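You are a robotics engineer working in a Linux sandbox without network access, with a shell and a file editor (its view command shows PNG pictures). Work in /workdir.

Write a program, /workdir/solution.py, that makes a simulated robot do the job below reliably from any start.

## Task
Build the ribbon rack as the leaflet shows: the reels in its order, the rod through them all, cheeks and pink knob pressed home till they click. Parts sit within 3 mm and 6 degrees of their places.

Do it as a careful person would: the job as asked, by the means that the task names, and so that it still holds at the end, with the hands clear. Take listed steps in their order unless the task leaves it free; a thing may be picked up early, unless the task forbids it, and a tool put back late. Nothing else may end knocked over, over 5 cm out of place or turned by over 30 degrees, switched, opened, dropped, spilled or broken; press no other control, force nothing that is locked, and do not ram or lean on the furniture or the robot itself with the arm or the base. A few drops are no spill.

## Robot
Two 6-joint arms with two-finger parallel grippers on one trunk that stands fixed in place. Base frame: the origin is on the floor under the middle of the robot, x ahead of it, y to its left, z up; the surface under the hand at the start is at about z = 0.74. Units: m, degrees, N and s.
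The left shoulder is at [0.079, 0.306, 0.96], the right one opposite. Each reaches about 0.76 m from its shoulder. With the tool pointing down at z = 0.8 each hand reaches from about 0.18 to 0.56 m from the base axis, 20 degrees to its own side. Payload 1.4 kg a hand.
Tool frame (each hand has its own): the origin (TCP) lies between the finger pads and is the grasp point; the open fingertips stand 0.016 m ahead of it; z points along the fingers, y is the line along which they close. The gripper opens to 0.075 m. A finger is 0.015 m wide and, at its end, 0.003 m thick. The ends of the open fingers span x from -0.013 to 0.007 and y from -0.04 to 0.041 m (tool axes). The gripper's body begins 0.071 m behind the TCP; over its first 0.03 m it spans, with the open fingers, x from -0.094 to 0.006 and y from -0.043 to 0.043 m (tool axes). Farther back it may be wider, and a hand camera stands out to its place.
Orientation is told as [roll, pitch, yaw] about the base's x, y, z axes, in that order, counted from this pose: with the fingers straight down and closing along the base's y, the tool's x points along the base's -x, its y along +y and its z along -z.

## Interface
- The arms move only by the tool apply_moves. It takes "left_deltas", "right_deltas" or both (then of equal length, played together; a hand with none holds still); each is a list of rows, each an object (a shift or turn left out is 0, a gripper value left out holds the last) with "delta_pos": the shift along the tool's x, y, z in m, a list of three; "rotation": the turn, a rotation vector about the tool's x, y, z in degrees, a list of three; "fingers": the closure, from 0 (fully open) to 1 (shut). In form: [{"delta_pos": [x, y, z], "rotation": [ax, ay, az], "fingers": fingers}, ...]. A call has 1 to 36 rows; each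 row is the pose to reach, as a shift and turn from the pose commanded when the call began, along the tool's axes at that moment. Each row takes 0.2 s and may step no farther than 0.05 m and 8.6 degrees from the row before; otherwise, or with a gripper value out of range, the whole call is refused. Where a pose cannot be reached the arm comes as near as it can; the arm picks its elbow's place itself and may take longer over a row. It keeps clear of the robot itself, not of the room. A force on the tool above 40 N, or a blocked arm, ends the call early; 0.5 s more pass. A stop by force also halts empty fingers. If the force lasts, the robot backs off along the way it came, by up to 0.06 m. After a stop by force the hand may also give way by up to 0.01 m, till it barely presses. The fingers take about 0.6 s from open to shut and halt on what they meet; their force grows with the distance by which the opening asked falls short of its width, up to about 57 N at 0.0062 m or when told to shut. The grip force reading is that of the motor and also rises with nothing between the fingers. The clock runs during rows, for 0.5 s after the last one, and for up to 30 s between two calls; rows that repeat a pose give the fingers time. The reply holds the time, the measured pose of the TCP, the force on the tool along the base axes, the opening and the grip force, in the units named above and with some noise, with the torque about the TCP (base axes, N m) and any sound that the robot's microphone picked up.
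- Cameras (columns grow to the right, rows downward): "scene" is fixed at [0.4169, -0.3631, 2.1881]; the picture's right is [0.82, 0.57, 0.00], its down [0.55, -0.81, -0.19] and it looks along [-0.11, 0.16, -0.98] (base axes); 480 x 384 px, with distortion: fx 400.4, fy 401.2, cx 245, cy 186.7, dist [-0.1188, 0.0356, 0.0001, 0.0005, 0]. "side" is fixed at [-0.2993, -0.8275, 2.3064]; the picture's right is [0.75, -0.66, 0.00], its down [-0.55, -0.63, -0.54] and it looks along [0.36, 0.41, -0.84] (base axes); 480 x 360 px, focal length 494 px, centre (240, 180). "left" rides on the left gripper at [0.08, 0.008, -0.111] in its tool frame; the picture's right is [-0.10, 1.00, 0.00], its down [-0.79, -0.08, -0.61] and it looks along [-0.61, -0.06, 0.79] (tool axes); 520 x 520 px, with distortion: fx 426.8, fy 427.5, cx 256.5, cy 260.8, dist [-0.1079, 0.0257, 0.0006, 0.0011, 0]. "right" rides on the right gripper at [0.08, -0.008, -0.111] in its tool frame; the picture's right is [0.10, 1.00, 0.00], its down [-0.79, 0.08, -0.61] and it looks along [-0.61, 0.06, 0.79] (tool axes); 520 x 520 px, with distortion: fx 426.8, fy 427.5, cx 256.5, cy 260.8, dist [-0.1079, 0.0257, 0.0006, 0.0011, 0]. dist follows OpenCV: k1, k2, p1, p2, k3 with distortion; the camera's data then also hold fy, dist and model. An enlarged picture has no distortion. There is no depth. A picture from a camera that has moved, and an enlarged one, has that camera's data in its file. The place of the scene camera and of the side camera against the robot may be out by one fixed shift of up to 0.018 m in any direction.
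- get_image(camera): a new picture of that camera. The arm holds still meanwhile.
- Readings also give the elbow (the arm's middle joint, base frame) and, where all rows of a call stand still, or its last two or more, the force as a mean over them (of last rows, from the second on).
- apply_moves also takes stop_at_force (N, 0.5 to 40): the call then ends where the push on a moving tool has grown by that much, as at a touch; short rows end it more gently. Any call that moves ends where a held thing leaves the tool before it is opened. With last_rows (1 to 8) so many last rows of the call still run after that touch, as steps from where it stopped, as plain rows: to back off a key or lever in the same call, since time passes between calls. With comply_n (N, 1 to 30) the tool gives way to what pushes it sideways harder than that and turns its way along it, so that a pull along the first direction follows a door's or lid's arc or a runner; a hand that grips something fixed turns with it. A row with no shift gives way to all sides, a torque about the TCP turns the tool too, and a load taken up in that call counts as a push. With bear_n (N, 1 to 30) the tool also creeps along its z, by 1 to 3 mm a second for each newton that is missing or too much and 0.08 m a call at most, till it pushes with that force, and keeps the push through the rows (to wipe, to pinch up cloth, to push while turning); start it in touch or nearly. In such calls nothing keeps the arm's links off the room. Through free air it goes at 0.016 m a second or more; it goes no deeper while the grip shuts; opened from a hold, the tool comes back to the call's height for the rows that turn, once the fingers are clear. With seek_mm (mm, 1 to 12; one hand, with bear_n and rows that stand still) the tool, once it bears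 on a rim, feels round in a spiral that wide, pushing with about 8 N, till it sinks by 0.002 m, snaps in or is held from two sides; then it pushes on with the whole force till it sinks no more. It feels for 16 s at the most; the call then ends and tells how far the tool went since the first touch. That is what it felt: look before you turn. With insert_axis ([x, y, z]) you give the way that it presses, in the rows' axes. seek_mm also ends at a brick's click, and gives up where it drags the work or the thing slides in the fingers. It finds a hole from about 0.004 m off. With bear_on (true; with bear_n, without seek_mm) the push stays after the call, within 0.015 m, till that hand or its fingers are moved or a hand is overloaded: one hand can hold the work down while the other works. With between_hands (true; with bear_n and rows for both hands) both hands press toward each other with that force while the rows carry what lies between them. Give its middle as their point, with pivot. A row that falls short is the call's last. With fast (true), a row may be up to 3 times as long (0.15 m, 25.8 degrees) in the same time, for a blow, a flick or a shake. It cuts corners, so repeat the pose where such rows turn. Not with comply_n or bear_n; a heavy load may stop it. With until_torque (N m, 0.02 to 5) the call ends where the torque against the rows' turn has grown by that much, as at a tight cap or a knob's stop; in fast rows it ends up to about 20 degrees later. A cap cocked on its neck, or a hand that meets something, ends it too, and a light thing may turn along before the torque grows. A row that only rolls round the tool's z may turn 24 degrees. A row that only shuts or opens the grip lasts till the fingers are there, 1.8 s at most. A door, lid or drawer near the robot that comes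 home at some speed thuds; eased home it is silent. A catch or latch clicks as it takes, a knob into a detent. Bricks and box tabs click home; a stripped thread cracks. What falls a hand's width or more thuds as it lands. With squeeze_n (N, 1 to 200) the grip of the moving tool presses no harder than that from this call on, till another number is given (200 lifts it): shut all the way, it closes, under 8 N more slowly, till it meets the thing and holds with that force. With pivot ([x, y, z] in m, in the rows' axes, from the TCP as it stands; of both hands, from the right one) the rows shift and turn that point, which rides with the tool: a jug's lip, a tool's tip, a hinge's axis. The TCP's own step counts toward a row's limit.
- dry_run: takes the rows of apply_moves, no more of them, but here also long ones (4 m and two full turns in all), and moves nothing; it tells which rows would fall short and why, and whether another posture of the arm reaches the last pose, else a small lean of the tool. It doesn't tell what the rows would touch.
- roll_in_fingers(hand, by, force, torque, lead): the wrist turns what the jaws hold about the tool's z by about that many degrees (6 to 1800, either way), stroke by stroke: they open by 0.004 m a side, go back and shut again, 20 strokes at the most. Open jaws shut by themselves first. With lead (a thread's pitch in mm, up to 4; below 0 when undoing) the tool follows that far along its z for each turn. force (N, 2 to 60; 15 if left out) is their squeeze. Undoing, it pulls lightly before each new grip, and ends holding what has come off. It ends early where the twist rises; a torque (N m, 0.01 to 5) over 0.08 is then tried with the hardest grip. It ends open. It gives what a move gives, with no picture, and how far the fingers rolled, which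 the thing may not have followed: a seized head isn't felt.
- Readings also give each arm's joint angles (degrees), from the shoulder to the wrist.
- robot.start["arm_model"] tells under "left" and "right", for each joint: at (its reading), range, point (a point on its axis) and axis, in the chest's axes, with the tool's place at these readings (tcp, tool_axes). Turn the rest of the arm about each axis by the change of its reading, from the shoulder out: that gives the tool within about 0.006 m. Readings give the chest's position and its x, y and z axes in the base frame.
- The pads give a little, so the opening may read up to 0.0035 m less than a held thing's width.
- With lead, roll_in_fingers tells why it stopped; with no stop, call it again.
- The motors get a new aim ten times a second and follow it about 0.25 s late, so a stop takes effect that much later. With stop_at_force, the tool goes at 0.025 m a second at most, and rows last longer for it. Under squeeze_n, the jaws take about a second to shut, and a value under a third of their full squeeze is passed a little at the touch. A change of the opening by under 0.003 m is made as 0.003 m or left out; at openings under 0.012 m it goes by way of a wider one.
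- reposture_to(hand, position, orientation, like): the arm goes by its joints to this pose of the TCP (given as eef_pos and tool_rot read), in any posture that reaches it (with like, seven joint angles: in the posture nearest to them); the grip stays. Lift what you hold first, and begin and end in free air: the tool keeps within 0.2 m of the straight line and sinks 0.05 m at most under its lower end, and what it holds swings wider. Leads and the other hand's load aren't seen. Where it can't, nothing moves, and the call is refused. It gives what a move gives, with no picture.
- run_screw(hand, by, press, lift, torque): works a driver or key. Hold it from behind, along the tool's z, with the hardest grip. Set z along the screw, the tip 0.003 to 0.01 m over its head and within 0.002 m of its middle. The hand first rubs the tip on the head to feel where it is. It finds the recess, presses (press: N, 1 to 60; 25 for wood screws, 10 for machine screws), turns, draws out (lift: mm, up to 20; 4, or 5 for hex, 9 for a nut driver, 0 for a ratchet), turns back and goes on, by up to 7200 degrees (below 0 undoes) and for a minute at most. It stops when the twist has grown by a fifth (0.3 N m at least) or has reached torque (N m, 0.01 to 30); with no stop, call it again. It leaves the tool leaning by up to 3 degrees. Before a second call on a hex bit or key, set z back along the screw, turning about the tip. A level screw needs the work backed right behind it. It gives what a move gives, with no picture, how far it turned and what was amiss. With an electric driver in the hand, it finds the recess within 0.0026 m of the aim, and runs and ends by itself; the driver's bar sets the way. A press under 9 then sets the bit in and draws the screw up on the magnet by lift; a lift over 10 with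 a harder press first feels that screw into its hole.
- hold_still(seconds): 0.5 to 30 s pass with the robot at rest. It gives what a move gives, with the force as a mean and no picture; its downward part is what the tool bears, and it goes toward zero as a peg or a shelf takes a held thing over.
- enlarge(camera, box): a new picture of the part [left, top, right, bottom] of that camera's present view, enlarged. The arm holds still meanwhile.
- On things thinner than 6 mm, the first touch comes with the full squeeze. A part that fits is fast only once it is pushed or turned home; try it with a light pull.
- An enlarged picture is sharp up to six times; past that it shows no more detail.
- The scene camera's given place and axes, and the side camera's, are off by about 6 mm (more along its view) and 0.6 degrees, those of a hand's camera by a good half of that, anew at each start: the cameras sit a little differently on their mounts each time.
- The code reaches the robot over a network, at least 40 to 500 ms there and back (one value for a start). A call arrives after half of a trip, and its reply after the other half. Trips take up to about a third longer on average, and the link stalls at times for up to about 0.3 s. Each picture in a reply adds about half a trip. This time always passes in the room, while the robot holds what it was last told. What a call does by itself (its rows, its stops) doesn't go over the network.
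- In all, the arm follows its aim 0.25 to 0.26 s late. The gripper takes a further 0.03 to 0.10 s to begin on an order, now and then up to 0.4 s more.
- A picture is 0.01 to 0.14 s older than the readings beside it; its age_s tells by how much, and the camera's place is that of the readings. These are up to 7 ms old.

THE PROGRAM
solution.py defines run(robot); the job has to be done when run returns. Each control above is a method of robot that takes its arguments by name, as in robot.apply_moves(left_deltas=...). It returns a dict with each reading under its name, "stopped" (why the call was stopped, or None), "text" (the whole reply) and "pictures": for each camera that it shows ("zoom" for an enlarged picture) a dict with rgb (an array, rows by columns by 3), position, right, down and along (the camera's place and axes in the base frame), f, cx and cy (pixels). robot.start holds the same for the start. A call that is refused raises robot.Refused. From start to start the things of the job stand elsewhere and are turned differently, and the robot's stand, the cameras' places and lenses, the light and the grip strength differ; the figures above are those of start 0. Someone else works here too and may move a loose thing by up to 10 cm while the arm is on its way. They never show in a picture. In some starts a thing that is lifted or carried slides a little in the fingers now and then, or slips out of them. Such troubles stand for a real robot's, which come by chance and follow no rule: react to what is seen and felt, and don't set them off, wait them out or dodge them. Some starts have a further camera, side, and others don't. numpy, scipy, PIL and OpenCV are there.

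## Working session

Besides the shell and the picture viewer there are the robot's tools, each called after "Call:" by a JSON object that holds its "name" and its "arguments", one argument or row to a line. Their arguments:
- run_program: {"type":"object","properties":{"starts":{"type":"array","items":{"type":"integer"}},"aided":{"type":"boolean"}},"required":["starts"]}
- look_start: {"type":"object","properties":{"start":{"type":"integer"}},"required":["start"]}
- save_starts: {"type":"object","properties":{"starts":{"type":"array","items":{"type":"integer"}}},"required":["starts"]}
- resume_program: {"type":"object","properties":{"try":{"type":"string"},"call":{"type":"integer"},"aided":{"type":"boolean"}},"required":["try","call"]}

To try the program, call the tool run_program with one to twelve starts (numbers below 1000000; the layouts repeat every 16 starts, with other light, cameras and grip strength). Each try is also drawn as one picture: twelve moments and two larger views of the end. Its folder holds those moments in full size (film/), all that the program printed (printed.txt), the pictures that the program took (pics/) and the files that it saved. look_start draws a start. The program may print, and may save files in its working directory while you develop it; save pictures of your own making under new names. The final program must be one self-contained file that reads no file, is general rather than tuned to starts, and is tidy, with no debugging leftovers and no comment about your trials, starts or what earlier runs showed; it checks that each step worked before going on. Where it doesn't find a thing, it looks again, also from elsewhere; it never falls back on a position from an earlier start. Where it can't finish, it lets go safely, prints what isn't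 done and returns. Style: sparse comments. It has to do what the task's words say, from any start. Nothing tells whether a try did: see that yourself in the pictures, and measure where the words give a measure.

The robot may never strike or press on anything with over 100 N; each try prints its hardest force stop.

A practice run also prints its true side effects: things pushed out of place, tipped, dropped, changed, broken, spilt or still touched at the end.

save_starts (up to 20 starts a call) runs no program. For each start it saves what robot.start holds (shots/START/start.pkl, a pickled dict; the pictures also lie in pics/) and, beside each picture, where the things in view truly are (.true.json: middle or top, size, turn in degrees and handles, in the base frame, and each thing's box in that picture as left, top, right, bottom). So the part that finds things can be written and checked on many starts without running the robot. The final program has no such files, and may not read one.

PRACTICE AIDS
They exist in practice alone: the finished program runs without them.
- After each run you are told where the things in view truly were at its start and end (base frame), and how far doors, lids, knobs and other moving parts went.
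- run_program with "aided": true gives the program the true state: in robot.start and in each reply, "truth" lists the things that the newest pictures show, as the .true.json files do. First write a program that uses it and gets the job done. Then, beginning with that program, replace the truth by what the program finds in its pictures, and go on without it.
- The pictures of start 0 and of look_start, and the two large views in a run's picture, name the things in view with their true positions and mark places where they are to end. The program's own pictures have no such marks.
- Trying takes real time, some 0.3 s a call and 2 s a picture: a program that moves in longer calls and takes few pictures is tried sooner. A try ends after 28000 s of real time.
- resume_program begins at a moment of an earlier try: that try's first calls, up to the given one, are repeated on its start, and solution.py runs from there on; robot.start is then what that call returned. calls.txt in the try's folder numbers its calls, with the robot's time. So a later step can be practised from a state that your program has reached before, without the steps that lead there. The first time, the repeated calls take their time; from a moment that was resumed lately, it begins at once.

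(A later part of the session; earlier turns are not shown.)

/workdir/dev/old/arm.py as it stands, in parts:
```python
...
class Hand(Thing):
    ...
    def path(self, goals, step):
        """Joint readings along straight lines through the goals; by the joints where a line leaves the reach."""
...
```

View /workdir/runs/020_start11/film.png

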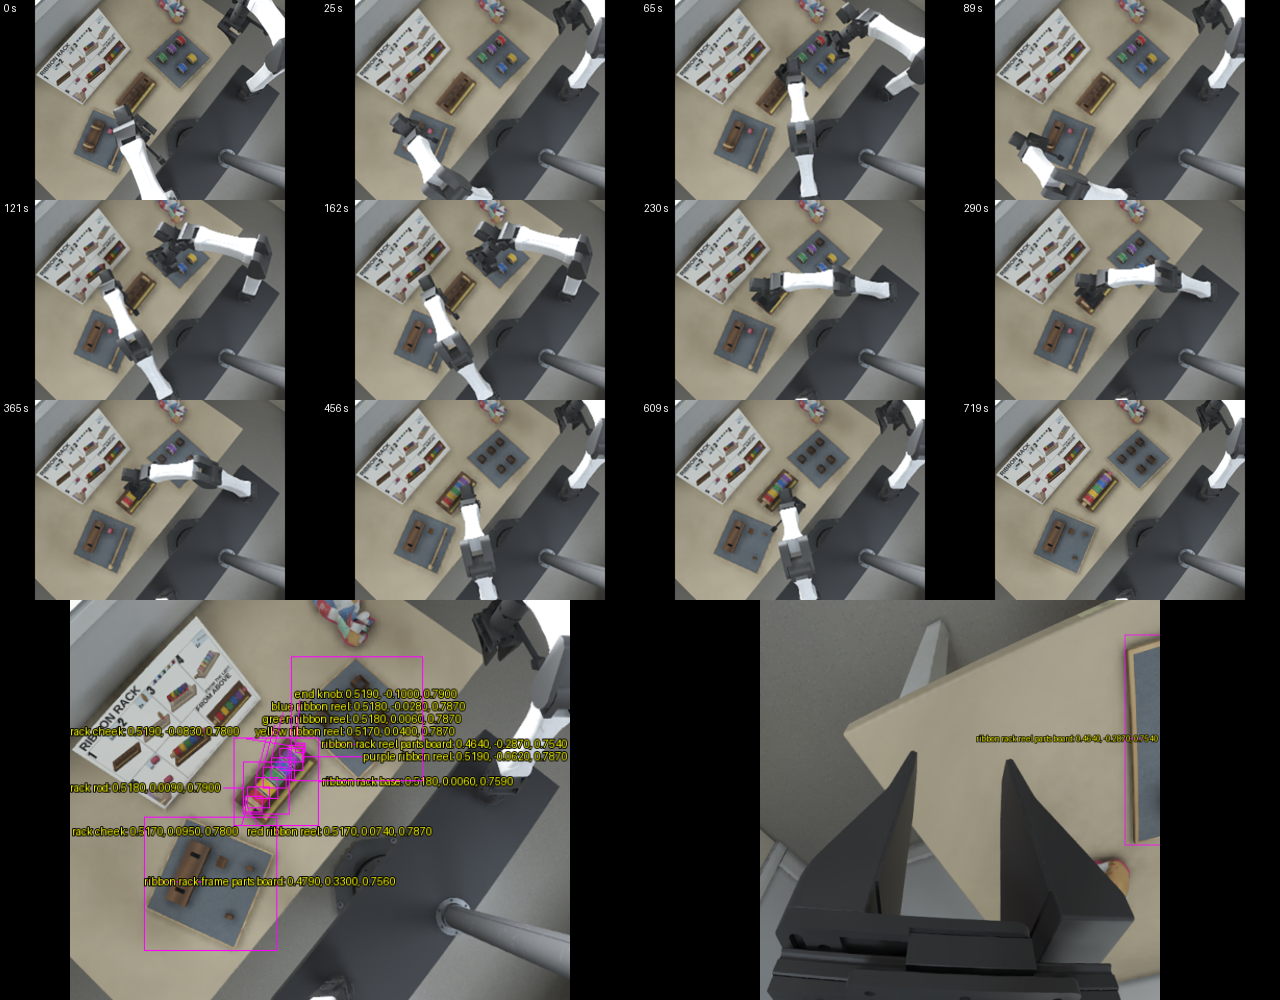

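```bash
cd /workdir/dev; grep -E '^\[(29|3[0-8])\]' ../runs/020_start11/out.txt | sed 's/~left.*moved/base moved/;s/ \+/ /g' | cut -c1-140; cat > /tmp/b.py <<'E'
import os,sys
os.environ['NOOV']='1';sys.path.insert(0,'/workdir/dev')
import off;off._out=open('/dev/null','w')
from off import *
L=pickle.load(open('/workdir/runs/020_start11/log.pkl','rb'))
for n in range(29,38): 
    r=L[n][2]
    if 'left_eef_pos' in r: print(n,L[n][0],np.array(r['left_eef_pos'])*1000,r['left_tool_rot'],r['left_joint angles'],r['left_contact_force'])
E
python3 /tmp/b.py
```

```text
[29] lag left [-8.4 -0.9 -1.2 4.4 0.1 -1.6] [ 2.5 1.1 -0.7 -0.7 -1.3 -2. ]
[30] base moved [ 1.8 3.7 -1.1 0.2 -0.1 0.2] 0.8s
[31] lag left [-1.1 -0.4 -1.2 -0.8 -0.1 -2.4] [-0.3 0.7 0.8 -1.3 -0. -0.2]
[32] base moved [-0.4 -0.3 -0.1 -0. -0. -0.1] 0.8s
[33] lag left [-3.3 -3. -3.8 1.2 1.4 1.2] [-0.1 0.6 0.4 -0.9 -0. -0. ]
[34] lag left [-3.1 2.2 7.3 -1.8 -2.2 1.2] [-0.3 -0.3 -0.4 0.1 0.1 -0.1]
[35] lag left [ -3. -3.2 -11.4 10.3 1.2 -3.2] [-0.2 0.1 0.4 -0.1 -0.1 0.1]
[36] grasped rod 22.7 [ 2.5 -1.9 5.1 -0.2 -0. -0. ]
[38] base moved [-1.4 -1.2 0.2 -0.1 0.1 0.8] 1.0s
[38] base moved [ 0.1 0.5 -0.2 0. -0. 0.6] 0.1s
[38] base moved [ 0.1 0.6 -0.2 0.1 0. 0.7] 0.1s
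[38] base moved [ 0.1 0.6 -0.2 0.1 0. 0.7] 0.1s
[38] rod [-0.5 2.3 0.6 0.1 0.1 -0. ]
29 apply_moves [516.8 107.9 864.3] [3.4, -36.5, -93.2] [15.9, 44.4, 0.0, 71.4, 50.9, 55.5, -72.0] [-4.3, 0.5, -1.2]
31 apply_moves [517.6 114.1 831.5] [2.9, -36.4, -92.4] [15.2, 46.6, 0.0, 75.1, 45.6, 55.4, -72.4] [-0.8, 0.1, 1.9]
33 apply_moves [516.8 115.  796.2] [2.8, -36.5, -92.5] [15.0, 49.6, 0.0, 78.1, 39.8, 55.3, -72.6] [0.9, -1.4, 2.0]
34 apply_moves [523.1 114.5 803. ] [4.3, -36.4, -93.3] [15.0, 49.4, 0.0, 77.1, 39.9, 55.7, -72.7] [-0.7, 0.3, -2.2]
35 apply_moves [516.  116.2 792.8] [2.7, -36.3, -92.0] [15.0, 49.6, 0.0, 79.0, 38.8, 55.6, -72.2] [1.9, -0.6, 1.4]
36 apply_moves [517.9 116.6 792.8] [3.3, -36.5, -92.2] [14.9, 49.7, 0.0, 79.0, 38.3, 55.5, -72.2] [-1.5, -0.1, 0.7]
37 apply_moves [516.3 112.4 793.2] [3.1, -36.6, -92.4] [15.4, 49.7, 0.0, 79.0, 38.3, 55.4, -71.9] [-7.1, 3.7, 0.5]
```

```bash
cd /workdir/dev; wc -l *.py; cat job.py
```

```text
   217 arm.py
    38 bench.py
   419 cell.py
    64 dbg.py
    40 dims.py
    23 e1.py
    30 e2.py
    18 e3.py
    18 e4.py
    22 e5.py
    38 e6.py
    32 e7.py
    44 e8.py
    17 e9.py
     9 ed.py
   134 find.py
    87 fing.py
    26 flex.py
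    40 fr.py
     8 fr2.py
    27 fr3.py
   139 geo.py
   335 job.py
    59 kin.py
    39 lib0.py
     7 mod0.py
    37 off.py
    79 par.py
    27 reach.py
    50 rec.py
    15 replay.py
    11 res.py
   114 room.py
   149 see.py
    87 shapes.py
     7 t.py
    20 t1.py
    13 t10.py
     8 t11.py
    13 t12.py
     5 t13.py
    22 t14.py
     9 t15.py
    21 t16.py
    13 t2.py
     7 t20.py
    13 t3.py
    15 t4.py
    15 t5.py
    26 t6.py
     9 t7.py
    26 t8.py
    16 t9.py
    52 tools.py
   173 world.py
  2982 total


# ---------------------------------------------------------------- the job

DIVIDERS = [entry for k in (-1.5, -0.5, 0.5, 1.5) for entry in
            fan((0, k * PITCH, 29), (0, 180), 3, {11: abs(k) - 0.5}, range(-20, 50, 5))]
SETBACKS = 20
SETBACKS = 5  #dbg


def tilted(point, about_x, about_y=0, about_z=0):
    return at(*point) @ spin(X, about_x) @ spin(Y, about_y) @ spin(Z, about_z) @ inv(at(*point))


class Load:
    """A held part on its way to its seat. Offsets are poses counted from the seat."""

    def __init__(self, base, hand, turn):
        self.base, self.hand, self.part, self.turn = base, hand, hand.held, turn

    def tool(self, offset):
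        return self.base.T @ self.part.seat @ offset @ self.turn @ inv(self.part.local)

    def error(self, offset=pose()):
        """In mm and degrees."""
        return gap_of(self.part.seat @ offset, self.part.on(self.base) @ inv(self.turn)) / doubt(1, 1)


class Job(Cell):
    def stations(self):
        """Free places to which the base can be drawn, its own first."""
        relief = self.relief(self.base, *self.base.children())
        free = relief.within & (relief.widen(9) < self.table.T[2, 3] + 2 * MM)
        foot = wire(self.base.solids[:1], 10)
        here = self.base.T
        goals = [flat(here[0, 3] + dx * MM, here[1, 3] + dy * MM, yaw * DEG, here[2, 3])
                 for dx in range(-175, 76, 25) for dy in range(-75, 76, 25) for yaw in range(-6, 19, 6)]
        return [here] + [goal for goal in goals if all(
            free[relief.index(apply(here @ nudge(gap_of(here, goal) * share), foot))].all() for share in (1, 0.75, 0.5))]

    def place_base(self):
        """Draws the base to where the hands reach all that is still to be fitted, unless it is there."""
        todo = [part for part in self.cheeks + self.reels[::4] + [self.rod, self.knob] if not part.fitted]
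        picks = {(part, hand): np.minimum(self.holds(hand, part, part.T, [LIFT], self.relief(part))[0], 6) + part.kind.costs
                 for part in todo for hand in self.hands_for(part)}

        def cost(station):
            total = 0 if station is stations[0] else 4 + miss(station, self.base.T) / 50
            for part in todo:
                total += min((self.seat_costs(hand, part, station) + picks[part, hand]).min() for hand in self.hands_for(part))
            return total

        stations = self.stations()
        costs = [cost(station) for station in stations]
        goal = stations[int(np.argmin(costs))]
        say('station', len(stations), round(costs[0], 1), round(min(costs), 1), self.base.T[:2, 3] * 1000, round(yaw_of(self.base.T) / DEG), goal[:2, 3] * 1000, round(yaw_of(goal) / DEG))  #dbg
        if goal is not stations[0]:
            self.draw_base(goal)

    def draw_base(self, goal):
        shift, relief = inv(self.base.T) @ goal, self.relief()
        handles = Kind(DIVIDERS + [(cheek.seat @ hold, width, 3 + cost) for cheek in self.cheeks if cheek.fitted
                                   for hold, width, cost in fan((0, 0, 6), (0, 180), 9.8, {0: 0}, range(-20, 50, 5))])
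        costs = {hand: handles.costs + rate(hand, self.base.T @ handles.grips, [LIFT], relief, [opened(handles.widths)])
                 + rate(hand, goal @ handles.grips, [LIFT]) for hand in self.hands}
        hand = min(costs, key=lambda hand: costs[hand].min())
        k = costs[hand].argmin()
        say('handle', hand.name, costs[hand][k], tool_words(self.base.T @ handles.grips[k]))  #dbg
        if np.isinf(costs[hand][k]):
            return
        self.grasp(hand, self.base, handles.grips[k], handles.widths[k])
        hold, start = hand.on(self.base), self.base.T
        self.feed(hand, [(start @ shift @ hold, 0 * Z)], 8)
        moved = hand.T @ inv(hold)
        self.base.local = flat(moved[0, 3], moved[1, 3], yaw_of(moved))
        self.base.loosen(upright(4, 3))
        self.release(hand)
        self.look(hand, self.base)
        say('drawn', mmdeg(gap_of(start @ shift, self.base.T)))  #dbg

    def bring(self, part, offset):
        """Fetches a part and holds it at an offset from its seat."""
        hand = self.fetch(part)

        def plan():
            ways = [LIFT + self.base.T[:3, :3] @ part.entry]
            cost, turn = self.turned(hand, self.base.T @ part.seat, ways, part.kind.flips, self.relief())
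            if np.isinf(cost):
                part.well_held = False
                raise Setback(f'the {part.name} cannot be set in its place in this grip')
            return Load(self.base, hand, turn)

        self.travel(hand, self.aloft(hand, plan().tool(offset)))
        self.look(hand, self.base)
        if (part.support or 0) < FOUND:
            part.well_held = False
            raise Setback(f'the {part.name} does not sit in the fingers')
        return plan()

    def lead(self, load, stages, step):
        """Leads a load through stages of (offset, push along the base's axes)."""
        self.feed(load.hand, [(load.tool(offset), self.base.T[:3, :3] @ push) for offset, push in stages], step)

    def touched(self, hand):
        """Looks again after the held part has met the base."""
        self.base.loosen(upright(3, 1.5))
        hand.loosen(np.full(6, 0.2 * DEG))
        self.look(hand, self.base)

    def leave(self, hand, out=0):
        """Lets go of a part in its seat. Unless it has clicked, this looks whether it is there."""
        part = hand.held
        self.release(hand, self.base, part.seat @ at(y=out), SEATED)
        if not part.fitted:
            self.look(hand, part)
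            error = gap_of(part.seat @ at(y=out), part.local) / doubt(1, 1)
            say('  left', error)  #dbg
            if np.linalg.norm(error[:3]) > 4 or np.hypot(error[3], error[5]) > 6:
                raise Setback(f'the {part.name} does not sit in its place')
            part.fitted = True

    def press(self, part, pushes):
        """Pushes with growing force, given for each hand as a direction, till the part clicks."""
        aims = {hand: hand.aim for hand in pushes}
        for force, rock in ((8, 0), (12, 2), (14, -2), (19, 0), (24, 2), (24, -2)):
            if part.fitted:
                break
            plans = {}
            for hand, direction in pushes.items():
                give = hand.give(force * direction)
                give *= min(1, 9 * DEG / np.abs(give).max())
                rocked = hand.nearest(hand.T @ spin(Y, rock)) - hand.nearest(hand.T)
                plans[hand] = np.linspace(hand.aim, aims[hand] + give + rocked, 5)[1:]
            self.play(plans)
            say('  press', force, *[(hand.aim - hand.q) / DEG for hand in pushes])  #dbg

    def fit_cheek(self, cheek):
        out = np.sign(cheek.seat[1, 3])

        def corner(x, y, z, tilt=1):
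            """The tenon goes in by one corner, is led against two walls of the slot and then set upright."""
            return at(x, out * y, 12 + z) @ tilted((13, -out * 4.9, -43), out * 5 * tilt, 5 * tilt)

        load = self.bring(cheek, corner(-3.5, 5, 40))
        hand, watcher = load.hand, self.other(load.hand)
        yaws = yaw_of(self.base.T) / DEG - watcher.sign * np.array([75, 60, 45])
        self.track(self.behold(watcher, cheek.T[:3, 3] - 0.05 * Z, yaws, (40, 30, 50), 430, alone=False), self.base)
        for attempt in range(8):
            self.move(hand, load.tool(corner(-3.5, 4, 14)), 6)
            self.look(hand, self.base)
            view = self.zoom(watcher.camera, cheek.T[:3, 3] - 0.025 * Z, 70)
            self.track(view, self.base)
            self.refit(view, cheek, IN_HAND, 0.85)
            say('  hover', load.error(corner(-3.5, 4, 14)))  #dbg
            self.lead(load, [(corner(-3.5, 3, 4), (0, 0, 0)), (corner(-3.5, 3, -3), (0, 0, 0)),
                             (corner(-3.5, -1.5, -3.5), (0, -2.5 * out, -1)), (corner(2, -1, -4), (4.5, -out, -1)),
                             (corner(2, -0.5, -8), (4.5, 0, -1.5)), (corner(1, 0, -9, 0), (2, 0, -2)), (pose(), (0, 0, -3))], 1.5)
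            say('  fed', load.error())  #dbg
            if load.error()[2] < 6.5:
                self.press(cheek, {hand: -Z})
            self.relax(hand)
            if cheek.fitted:
                return self.leave(hand)
            self.touched(hand)
            say('  missed', load.error())  #dbg
            self.move(hand, raised(hand.T, 44 - load.error()[2]), 5, rest=0)
        raise Setback(f'the {cheek.name} does not click into its slot')

    def fit_reel(self, reel):
        """A reel goes down along its cheek, or aslant: one rim enters, is led to its wall, and the other follows."""
        def rim(side, y, z):
            return at(0, y, z) @ tilted((0, side * 15, -26), -side * 6)

        def along_cheek(side):
            return [(at(0, 3 * side, 24), (0, side, 0)), (at(0, 3 * side, 11), (0, side, 0))]

        free = (0, 0, 0)
        if reel is self.reels[0]:
            above, hover, ways = at(0, -9, 62), at(0, -6, 30), [along_cheek(1)]
        elif reel is self.reels[-1]:
            above, hover = rim(1, -2, 72), rim(1, -2, 60)
            ways = [[(rim(1, -2, 41), free), (rim(1, 3.5, 41), (0, 1, 0)), (at(0, 1.3, 31), free)], along_cheek(-1)]
        else:
            above, hover = rim(-1, -7, 62), rim(-1, -2, 30)
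            ways = [[(rim(-1, 3.5, 24), free), (rim(-1, 3.5, 9), free), (rim(-1, -2, 9), (0, -2, 0))]]
        ways[-1] += [(at(z=5), free), (at(z=-1.5), (0, 0, -1))]
        load = self.bring(reel, above)
        hand = load.hand
        for _ in range(5):
            self.move(hand, load.tool(above), 6, rest=0)
            self.move(hand, load.tool(hover), 5)
            self.look(hand, self.base)
            say('  hover', load.error(hover))  #dbg
            if load.error(hover)[2] < 8:
                for stages in ways:
                    self.lead(load, stages, 2)
                    say('  led', load.error())  #dbg
                    if load.error(stages[-1][0])[2] > 9:
                        break
            self.touched(hand)
            say('  fed', load.error())  #dbg
            if load.error()[2] < 6:
                return self.leave(hand)
            self.relax(hand)
            self.move(hand, raised(hand.T, max(5, -load.error(above)[2])), 6)
        reel.well_held = False
        raise Setback(f'the {reel.name} does not enter its bay')

    def fit_rod(self, rod):
        if not any(hand.held for hand in self.hands):
            self.inspect()
            if self.in_lane(apply(self.knob.T, self.knob.points)):
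                self.take(self.knob, direct=False)
        load = self.bring(rod, at(0, 232, 12))
        hand, out, misses = load.hand, 222, 0
        while out > 6:
            if out > 200:
                self.aim_at(load, at(0, 219, 0), (0, -216.5, 0))
            goal = next(stop for stop in (180, 145, 110, 75, 50, 12, -4) if stop < out - 10 or stop < 0)
            # In the reels' bores, which lie lower, the tip is best kept down; a stuck tip is tried all round.
            dip, swing = [(0, 0), (1, 0), (-1, 0), (0, 1), (0, -1)][misses % 5]
            slant = tilted((0, -15.5, 0), 1.2 * dip + 0.7 * (45 < goal < 180), 0, 1.2 * swing)
            before = self.base.T  #dbg
            self.move(hand, load.tool(slant @ at(y=goal)), 4)
            self.base.loosen(doubt((0, 5, 0), 0))
            self.touched(hand)
            out = load.error()[1]
            say('  fed', goal, load.error(), 'base', mmdeg(gap_of(before, self.base.T))[[0, 1, 5]])  #dbg
            if out > goal + 10:
                misses += 1
                if misses > 10:
                    rod.well_held = False
                    raise Setback('the rod does not go through')
                out += 14
                self.move(hand, load.tool(at(y=out)), 4)
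        self.leave(hand, max(out, 0))

    def aim_at(self, load, offset, point):
        """Holds a load at an offset, till one of its points is well on the line of the rod."""
        for _ in range(4):
            self.move(load.hand, load.tool(pose(0.008 * unit(load.part.entry) + 0.005 * Z) @ offset), 6, rest=0)
            self.move(load.hand, load.tool(offset), 3)
            self.look(load.hand, self.base)
            error = load.error(offset)
            error = error[:3] + np.cross(error[3:] * DEG, point)
            say('  aim', error, load.error(offset))  #dbg
            if np.hypot(error[0], error[2]) < 2.2:
                break

    def fit_knob(self, knob):
        """The left hand holds the rod's head against the push on the knob."""
        load = self.bring(knob, at(0, -42, 8))
        costs, spins = self.holds(self.left, self.rod, self.rod.T, [LIFT], self.relief(self.rod))
        costs += ROD.costs + ROD.seating
        _, k = cheapest(zip(costs, range(len(costs))), "the rod's head is out of reach")
        self.hold(self.left, self.rod, ROD.holds[spins[k], k], ROD.widths[k], alone=False)
        rod = Load(self.base, self.left, pose())
        self.lead(rod, [(at(y=-1), (0, -1, 0))], 2)
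        self.touched(self.left)
        say('  rod', rod.error())  #dbg
        for _ in range(6):
            self.aim_at(load, at(y=-26), (0, 12, 0))
            self.lead(load, [(at(y=1), (0, 1.5, 0))], 2.5)
            self.base.loosen(upright(3, 1))
            self.track(self.picture(self.right.camera), self.base)
            say('  fed', load.error(), rod.error())  #dbg
            if load.error()[1] - rod.error()[1] > -11:
                self.press(knob, {self.left: -self.base.T[:3, 1], self.right: self.base.T[:3, 1]})
            self.relax(*self.hands)
            if knob.fitted:
                self.leave(self.left)
                return self.leave(self.right)
        knob.well_held = False
        raise Setback('the knob does not click on')

    def inspect(self):
        """Looks whether all that was fitted still sits in its place."""
        view = self.from_above(self.base.T[:3, 3] + 0.05 * Z, 320)
        self.check(view, self.base)
        say('inspect', *[(part.support or 0) * 10 for part in self.parts if part.fitted])  #dbg
        for part in self.reels + [self.rod, self.knob]:
            if part.fitted and (part.support or 0) < FOUND:
                self.check(view, part)

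    def free_hands(self):
        """Lets go of what is fitted, gone or not a part, and lifts anything else clear."""
        for hand in self.hands:
            if hand.emptied():
                hand.held.lost, hand.held.fitted = True, False
                self.release(hand, self.table, hand.held.on(self.table), FALLEN)
            elif hand.held and hand.held.fitted:
                self.leave(hand)
            elif hand.shut and not hand.held:
                self.release(hand)
        for hand in self.hands:
            if hand.held:
                self.relax(hand)
                self.withdraw(hand)

    def build(self):
        """Finds out where everything is and goes on from there."""
        self.free_hands()
        self.survey()
        if not any(hand.held for hand in self.hands):
            self.place_base()
        steps = {CHEEK: self.fit_cheek, REEL: self.fit_reel, ROD: self.fit_rod, KNOB: self.fit_knob}
        for part in self.parts:
            if not part.fitted:
                steps[part.kind](part)
        self.inspect()
        self.park(*self.hands)

    def give_up(self):
        with suppress(Setback):
            self.free_hands()
        for hand in self.hands:
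            with suppress(Setback):
                if hand.held:
                    self.lay(hand)
                self.park(hand)
        missing = [part.name for part in self.parts if part.lost or not part.fitted]
        print('Not fitted: ' + ', '.join(missing) if missing else 'All is fitted, but the last check could not be made.')


def run(robot):
    job = Job(robot)
    for job.setbacks in range(SETBACKS):
        try:
            job.build()
            print('The rack is built.')
            return
        except Setback as setback:
            print(f'Setback: {setback}')
            say('SETBACK', setback)  #dbg
    job.give_up()
```

```bash
cd /workdir/dev; cat arm.py; cat mk.sh; cat o.sh
```

```text
# ---------------------------------------------------------------- moving soft arms

FRICTION = np.radians([0.62, 0.6, 0.95, 1.25, 1.3, 0.75])
FRICTION_PER_METRE = np.radians([0, 2.7, 0, 0, 0, 0])
BACKLASH = np.radians([0.2, 0.11, 0.04, 0.07, 0.12, 0.02])
SAG = np.radians([0, -0.27, -0.08, 0, 0, 0])
STIFFNESS = np.array([80.0, 80, 80, 10, 10, 10])
OPENING = 75


class Setback(Exception):
    """A step that did not work out."""


class Hand(Thing):
    """The true joint angles are q + offset. A moving joint trails its aim by sag + way * friction."""

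    def __init__(self, world, side, start):
        self.chain = Chain(start['arm_model'][side], pose(start['chest position']))
        self.sign = 1 if side == 'left' else -1
        self.q = np.radians(start[side + '_joint angles'])[JOINTS]
        self.aim, self.offset, self.way = self.q, np.zeros(6), np.zeros(6)
        self.sag, self.rubbing = SAG, FRICTION
        self.held, self.shut = None, False
        super().__init__(world, side, errors=np.radians([1.3, 1.3, 1.3, 1.8, 1.8, 2.5]))
        self.read(start)
        self.aim = self.reading
        self.mount = inv(self.chain.forward(self.reading)) @ View(start['pictures'][side]).T
        self.camera = Thing(world, side, parent=self, local=self.mount, errors=doubt((2.3, 2.3, 4), 0.22))
        self.camera.overview = View(start['pictures'][side], self.camera)

    @property
    def T(self):
        return self.chain.forward(self.q + self.offset)

    def motion(self):
        _, axes, points = self.chain.frames(self.q + self.offset)
        M = np.zeros((6, len(self.world.P)))
        M[:, self.slot] = np.vstack([np.cross(points, axes).T, axes.T])
        return M

    def shift(self, step):
        self.offset = self.offset + step

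    def note(self, reading):
        self.reading = self.chain.solve(reading)
        q = self.reading - BACKLASH * np.tanh((self.aim - self.reading) / (0.3 * DEG))
        self.loosen(0.3 * DEG * np.sqrt(min(1, np.abs(q - self.q).max() / (15 * DEG))) * np.ones(6))
        self.q = q

    def read(self, reply):
        rotation = Rotation.from_euler('xyz', reply[self.name + '_tool_rot'], degrees=True).as_matrix() @ DOWNWARD
        self.note(pose(reply[self.name + '_eef_pos'], rotation))
        self.gap = reply[self.name + '_finger_gap'] / MM
        self.solids = hand_solids(round(self.gap * 2) / 2, self.sign)

    def emptied(self):
        return bool(self.held) and self.gap < 6

    def room(self, q):
        """Degrees left to the nearest limit; the elbow is kept well bent."""
        room = np.minimum(q - self.chain.limits[:, 0], self.chain.limits[:, 1] - q) / DEG
        return np.minimum(room.min(-1), (q[..., 2] / DEG - 24) / 2)

    def strain(self, goals):
        room = self.room(self.chain.postures(goals) - self.offset)
        lens = np.abs((goals @ self.mount[:, 3])[..., :2]) - np.abs(self.chain.pillar[:2])
        off_trunk = np.hypot(lens[..., 0], np.maximum(lens[..., 1], 0)) > 0.11
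        return np.where((room > 5) & off_trunk, (np.maximum(18 - room, 0) / 8) ** 2, np.inf)

    def nearest(self, goals):
        low, high = self.chain.limits.T + np.radians([[2.5, 2.5, 24, 2.5, 2.5, 2.5], [-2.5] * 6])
        return np.clip(self.chain.postures(goals) - self.offset, low, high)

    def line(self, start, goal, step):
        """Joint readings that lead from the readings start to the goal in a straight line."""
        here = self.chain.forward(start + self.offset)
        gap = gap_of(here, goal)
        count = int(max(np.linalg.norm(gap[:3]) / (step * MM), np.linalg.norm(gap[3:]) / (min(6, 0.6 * step) * DEG))) + 1
        path = self.nearest(np.array([here @ nudge(gap * k / count) for k in range(1, count + 1)]))
        return list(path + start + self.offset - self.chain.postures(here))

    def friction(self, q):
        return self.rubbing + FRICTION_PER_METRE * self.chain.reach(q)

    def aims(self, path):
        """Aims that lead each joint along a path by as much as its friction holds it back."""
        way = np.clip((self.aim - self.q - self.sag) / self.friction(self.q), -1, 1)
        stuck, aims = self.q, []
        for q, following in zip(path, list(path[1:]) + [path[-1]]):
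            moving = np.abs(following - stuck) > 0.12 * DEG
            way, stuck = np.where(moving, np.sign(following - stuck), way), np.where(moving, q, stuck)
            aims.append(q + self.sag + way * self.friction(q))
        self.way = way
        return aims

    def learn(self, pace):
        """Corrects sag and friction by where the joints have come to rest, unless something held them up."""
        error = self.aim - self.q - self.sag - self.way * self.friction(self.q)
        say('     lag', self.name, error / DEG * 10, pace / DEG * self.way)  #dbg
        if np.abs(error).max() < 1.2 * DEG:
            error = 0.12 * error * ((0.08 * DEG < pace) & (pace < 1.5 * DEG))
            self.sag, self.rubbing = self.sag + error, self.rubbing + error * self.way

    def give(self, force):
        """How far the aim must lie beyond the joints for the tool to push with this force."""
        return force @ self.chain.jacobian(self.q + self.offset) / STIFFNESS

    def within_limits(self, aims):
        return np.clip(aims, *(self.chain.limits + [0.5 * DEG, -0.5 * DEG]).T)

    def rows(self, aims):
        origin = self.chain.forward(self.aim)
        gaps = [gap_of(origin, self.chain.forward(aim)) for aim in aims]
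        return [{'delta_pos': gap[:3].tolist(), 'rotation': np.degrees(gap[3:]).tolist()} for gap in gaps]

    def stride(self, a, b):
        gap = gap_of(self.chain.forward(a), self.chain.forward(b))
        return max(np.linalg.norm(gap[:3]) / 0.045, np.linalg.norm(gap[3:]) / (7.8 * DEG))


class Rig:
    def __init__(self, robot):
        self.robot, self.world = robot, World()
        self.left, self.right = self.hands = [Hand(self.world, side, robot.start) for side in ('left', 'right')]
        self.fixed = []
        for name in ('scene', 'side'):
            if name in robot.start['pictures']:
                camera = Thing(self.world, name, local=View(robot.start['pictures'][name]).T, errors=doubt(11, 0.5))
                camera.overview = View(robot.start['pictures'][name], camera)
                self.fixed.append(camera)

    def ask(self, control, **arguments):
        """Calls the robot. A click tells that the held part has gone home."""
        try:
            reply = getattr(self.robot, control)(**arguments)
        except self.robot.Refused as refusal:
            raise Setback(refusal) from None
        if re.search('^heard.*(snap|click)', reply['text'], re.MULTILINE):
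            for hand in self.hands:
                if hand.held:
                    hand.held.fitted = True
        return reply

    def picture(self, camera, region=None):
        if region is None:
            view = View(self.ask('get_image', camera=camera.name)['pictures'][camera.name], camera)
        else:
            view = View(self.ask('enlarge', camera=camera.name, box=[int(b) for b in region])['pictures']['zoom'], camera)
        if camera.parent:
            camera.parent.note(view.T @ inv(camera.parent.mount))
        return view

    def play(self, plans, rest=3, gap=None):
        """Plays lists of joint aims, one for each hand; gap is the opening to ask of their fingers."""
        count = max(len(aims) for aims in plans.values())
        plans = {hand: [hand.aim] + list(aims) + [aims[-1]] * (count - len(aims) + rest) for hand, aims in plans.items()}
        rows = {hand: [] for hand in plans}
        for k in range(count + rest):
            parts = int(max(hand.stride(*aims[k:k + 2]) for hand, aims in plans.items())) + 1
            for hand, aims in plans.items():
                rows[hand] += list(np.linspace(aims[k], aims[k + 1], parts + 1)[1:])
        fingers = {} if gap is None else {'fingers': float(np.clip(1 - gap / OPENING, 0, 1))}
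        for first in range(0, max(map(len, rows.values())), 36):
            self.send({hand: hand.within_limits(aims[first:first + 36]) for hand, aims in rows.items()}, fingers)

    def send(self, plans, fingers):
        reply = self.ask('apply_moves', **{hand.name + '_deltas': [dict(row, **fingers) for row in hand.rows(aims)]
                                           for hand, aims in plans.items()})
        for hand in self.hands:
            hand.read(reply)
        for hand, aims in plans.items():
            hand.aim = aims[-1]
        if reply['stopped'] or 'out of reach' in reply['text']:
            short = max(np.abs(hand.aim - hand.q).max() for hand in plans) > 2.5 * DEG
            for hand in plans:
                self.reset(hand, reply)
            if reply['stopped'] or short:
                raise Setback(reply['stopped'] or 'a pose was out of reach')
        for hand in self.hands:
            if hand.emptied():
                raise Setback(f'the {hand.held.name} has left the fingers')

    def reset(self, hand, reply):
        """After a stop the robot's aim is unknown; this sets it to where the hand is."""
        hand.aim = hand.reading
        with suppress(Setback):
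            hand.read(self.ask('reposture_to', hand=hand.name, position=list(reply[hand.name + '_eef_pos']),
                               orientation=list(reply[hand.name + '_tool_rot']), like=list(reply[hand.name + '_joint angles'])))

    def follow(self, paths, rest=3, gap=None):
        """Takes hands along joint paths through free air."""
        tails = {hand: ([hand.q] + path)[-4:] for hand, path in paths.items()}
        self.play({hand: hand.aims(path) for hand, path in paths.items()}, rest, gap)
        for hand, tail in tails.items():
            if rest >= 3:
                hand.learn(np.abs(tail[-1] - tail[0]) / (len(tail) - 1))

    def move(self, hand, goal, step, **options):
        self.follow({hand: hand.line(hand.q, goal, step)}, **options)

    def feed(self, hand, stages, step, **options):
        """Leads a hand through stages of (pose, force to push with), in touch with the work."""
        path, forces = [hand.q], [np.zeros(3)]
        for goal, force in stages:
            leg = hand.line(path[-1], goal, step)
            path += leg
            forces += list(np.linspace(forces[-1], force, len(leg) + 1)[1:])
        self.play({hand: hand.aims(path[1:]) + hand.give(np.array(forces[1:]))}, **options)

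    def relax(self, *hands):
        self.play({hand: np.linspace(hand.aim, hand.q + hand.sag, 4)[1:] for hand in hands}, rest=0)

    def set_gap(self, hand, gap):
        self.play({hand: [hand.aim]}, rest=2, gap=gap)
#!/bin/bash
# mk.sh [extra files]: debug build; mk.sh final: clean build
cd /workdir/dev; F="geo.py shapes.py see.py kin.py world.py find.py arm.py room.py cell.py job.py"
if [ "$1" = final ]; then cat $F | grep -v '#dbg$' > ../solution.py; else cat $F dbg.py "$@" > ../solution.py; fi
python3 -m py_compile ../solution.py
#!/bin/bash
# o.sh RUN [start]: short log
for d in /workdir/runs/$1_start${2:-*}; do echo "== $d"; grep -v -e '  ~' -e '  lag' -e candidate $d/out.txt | sed 's/ \+/ /g;s/\[ /[/g;s/-0\. /0. /g' | cut -c1-${W:-150}; done
```

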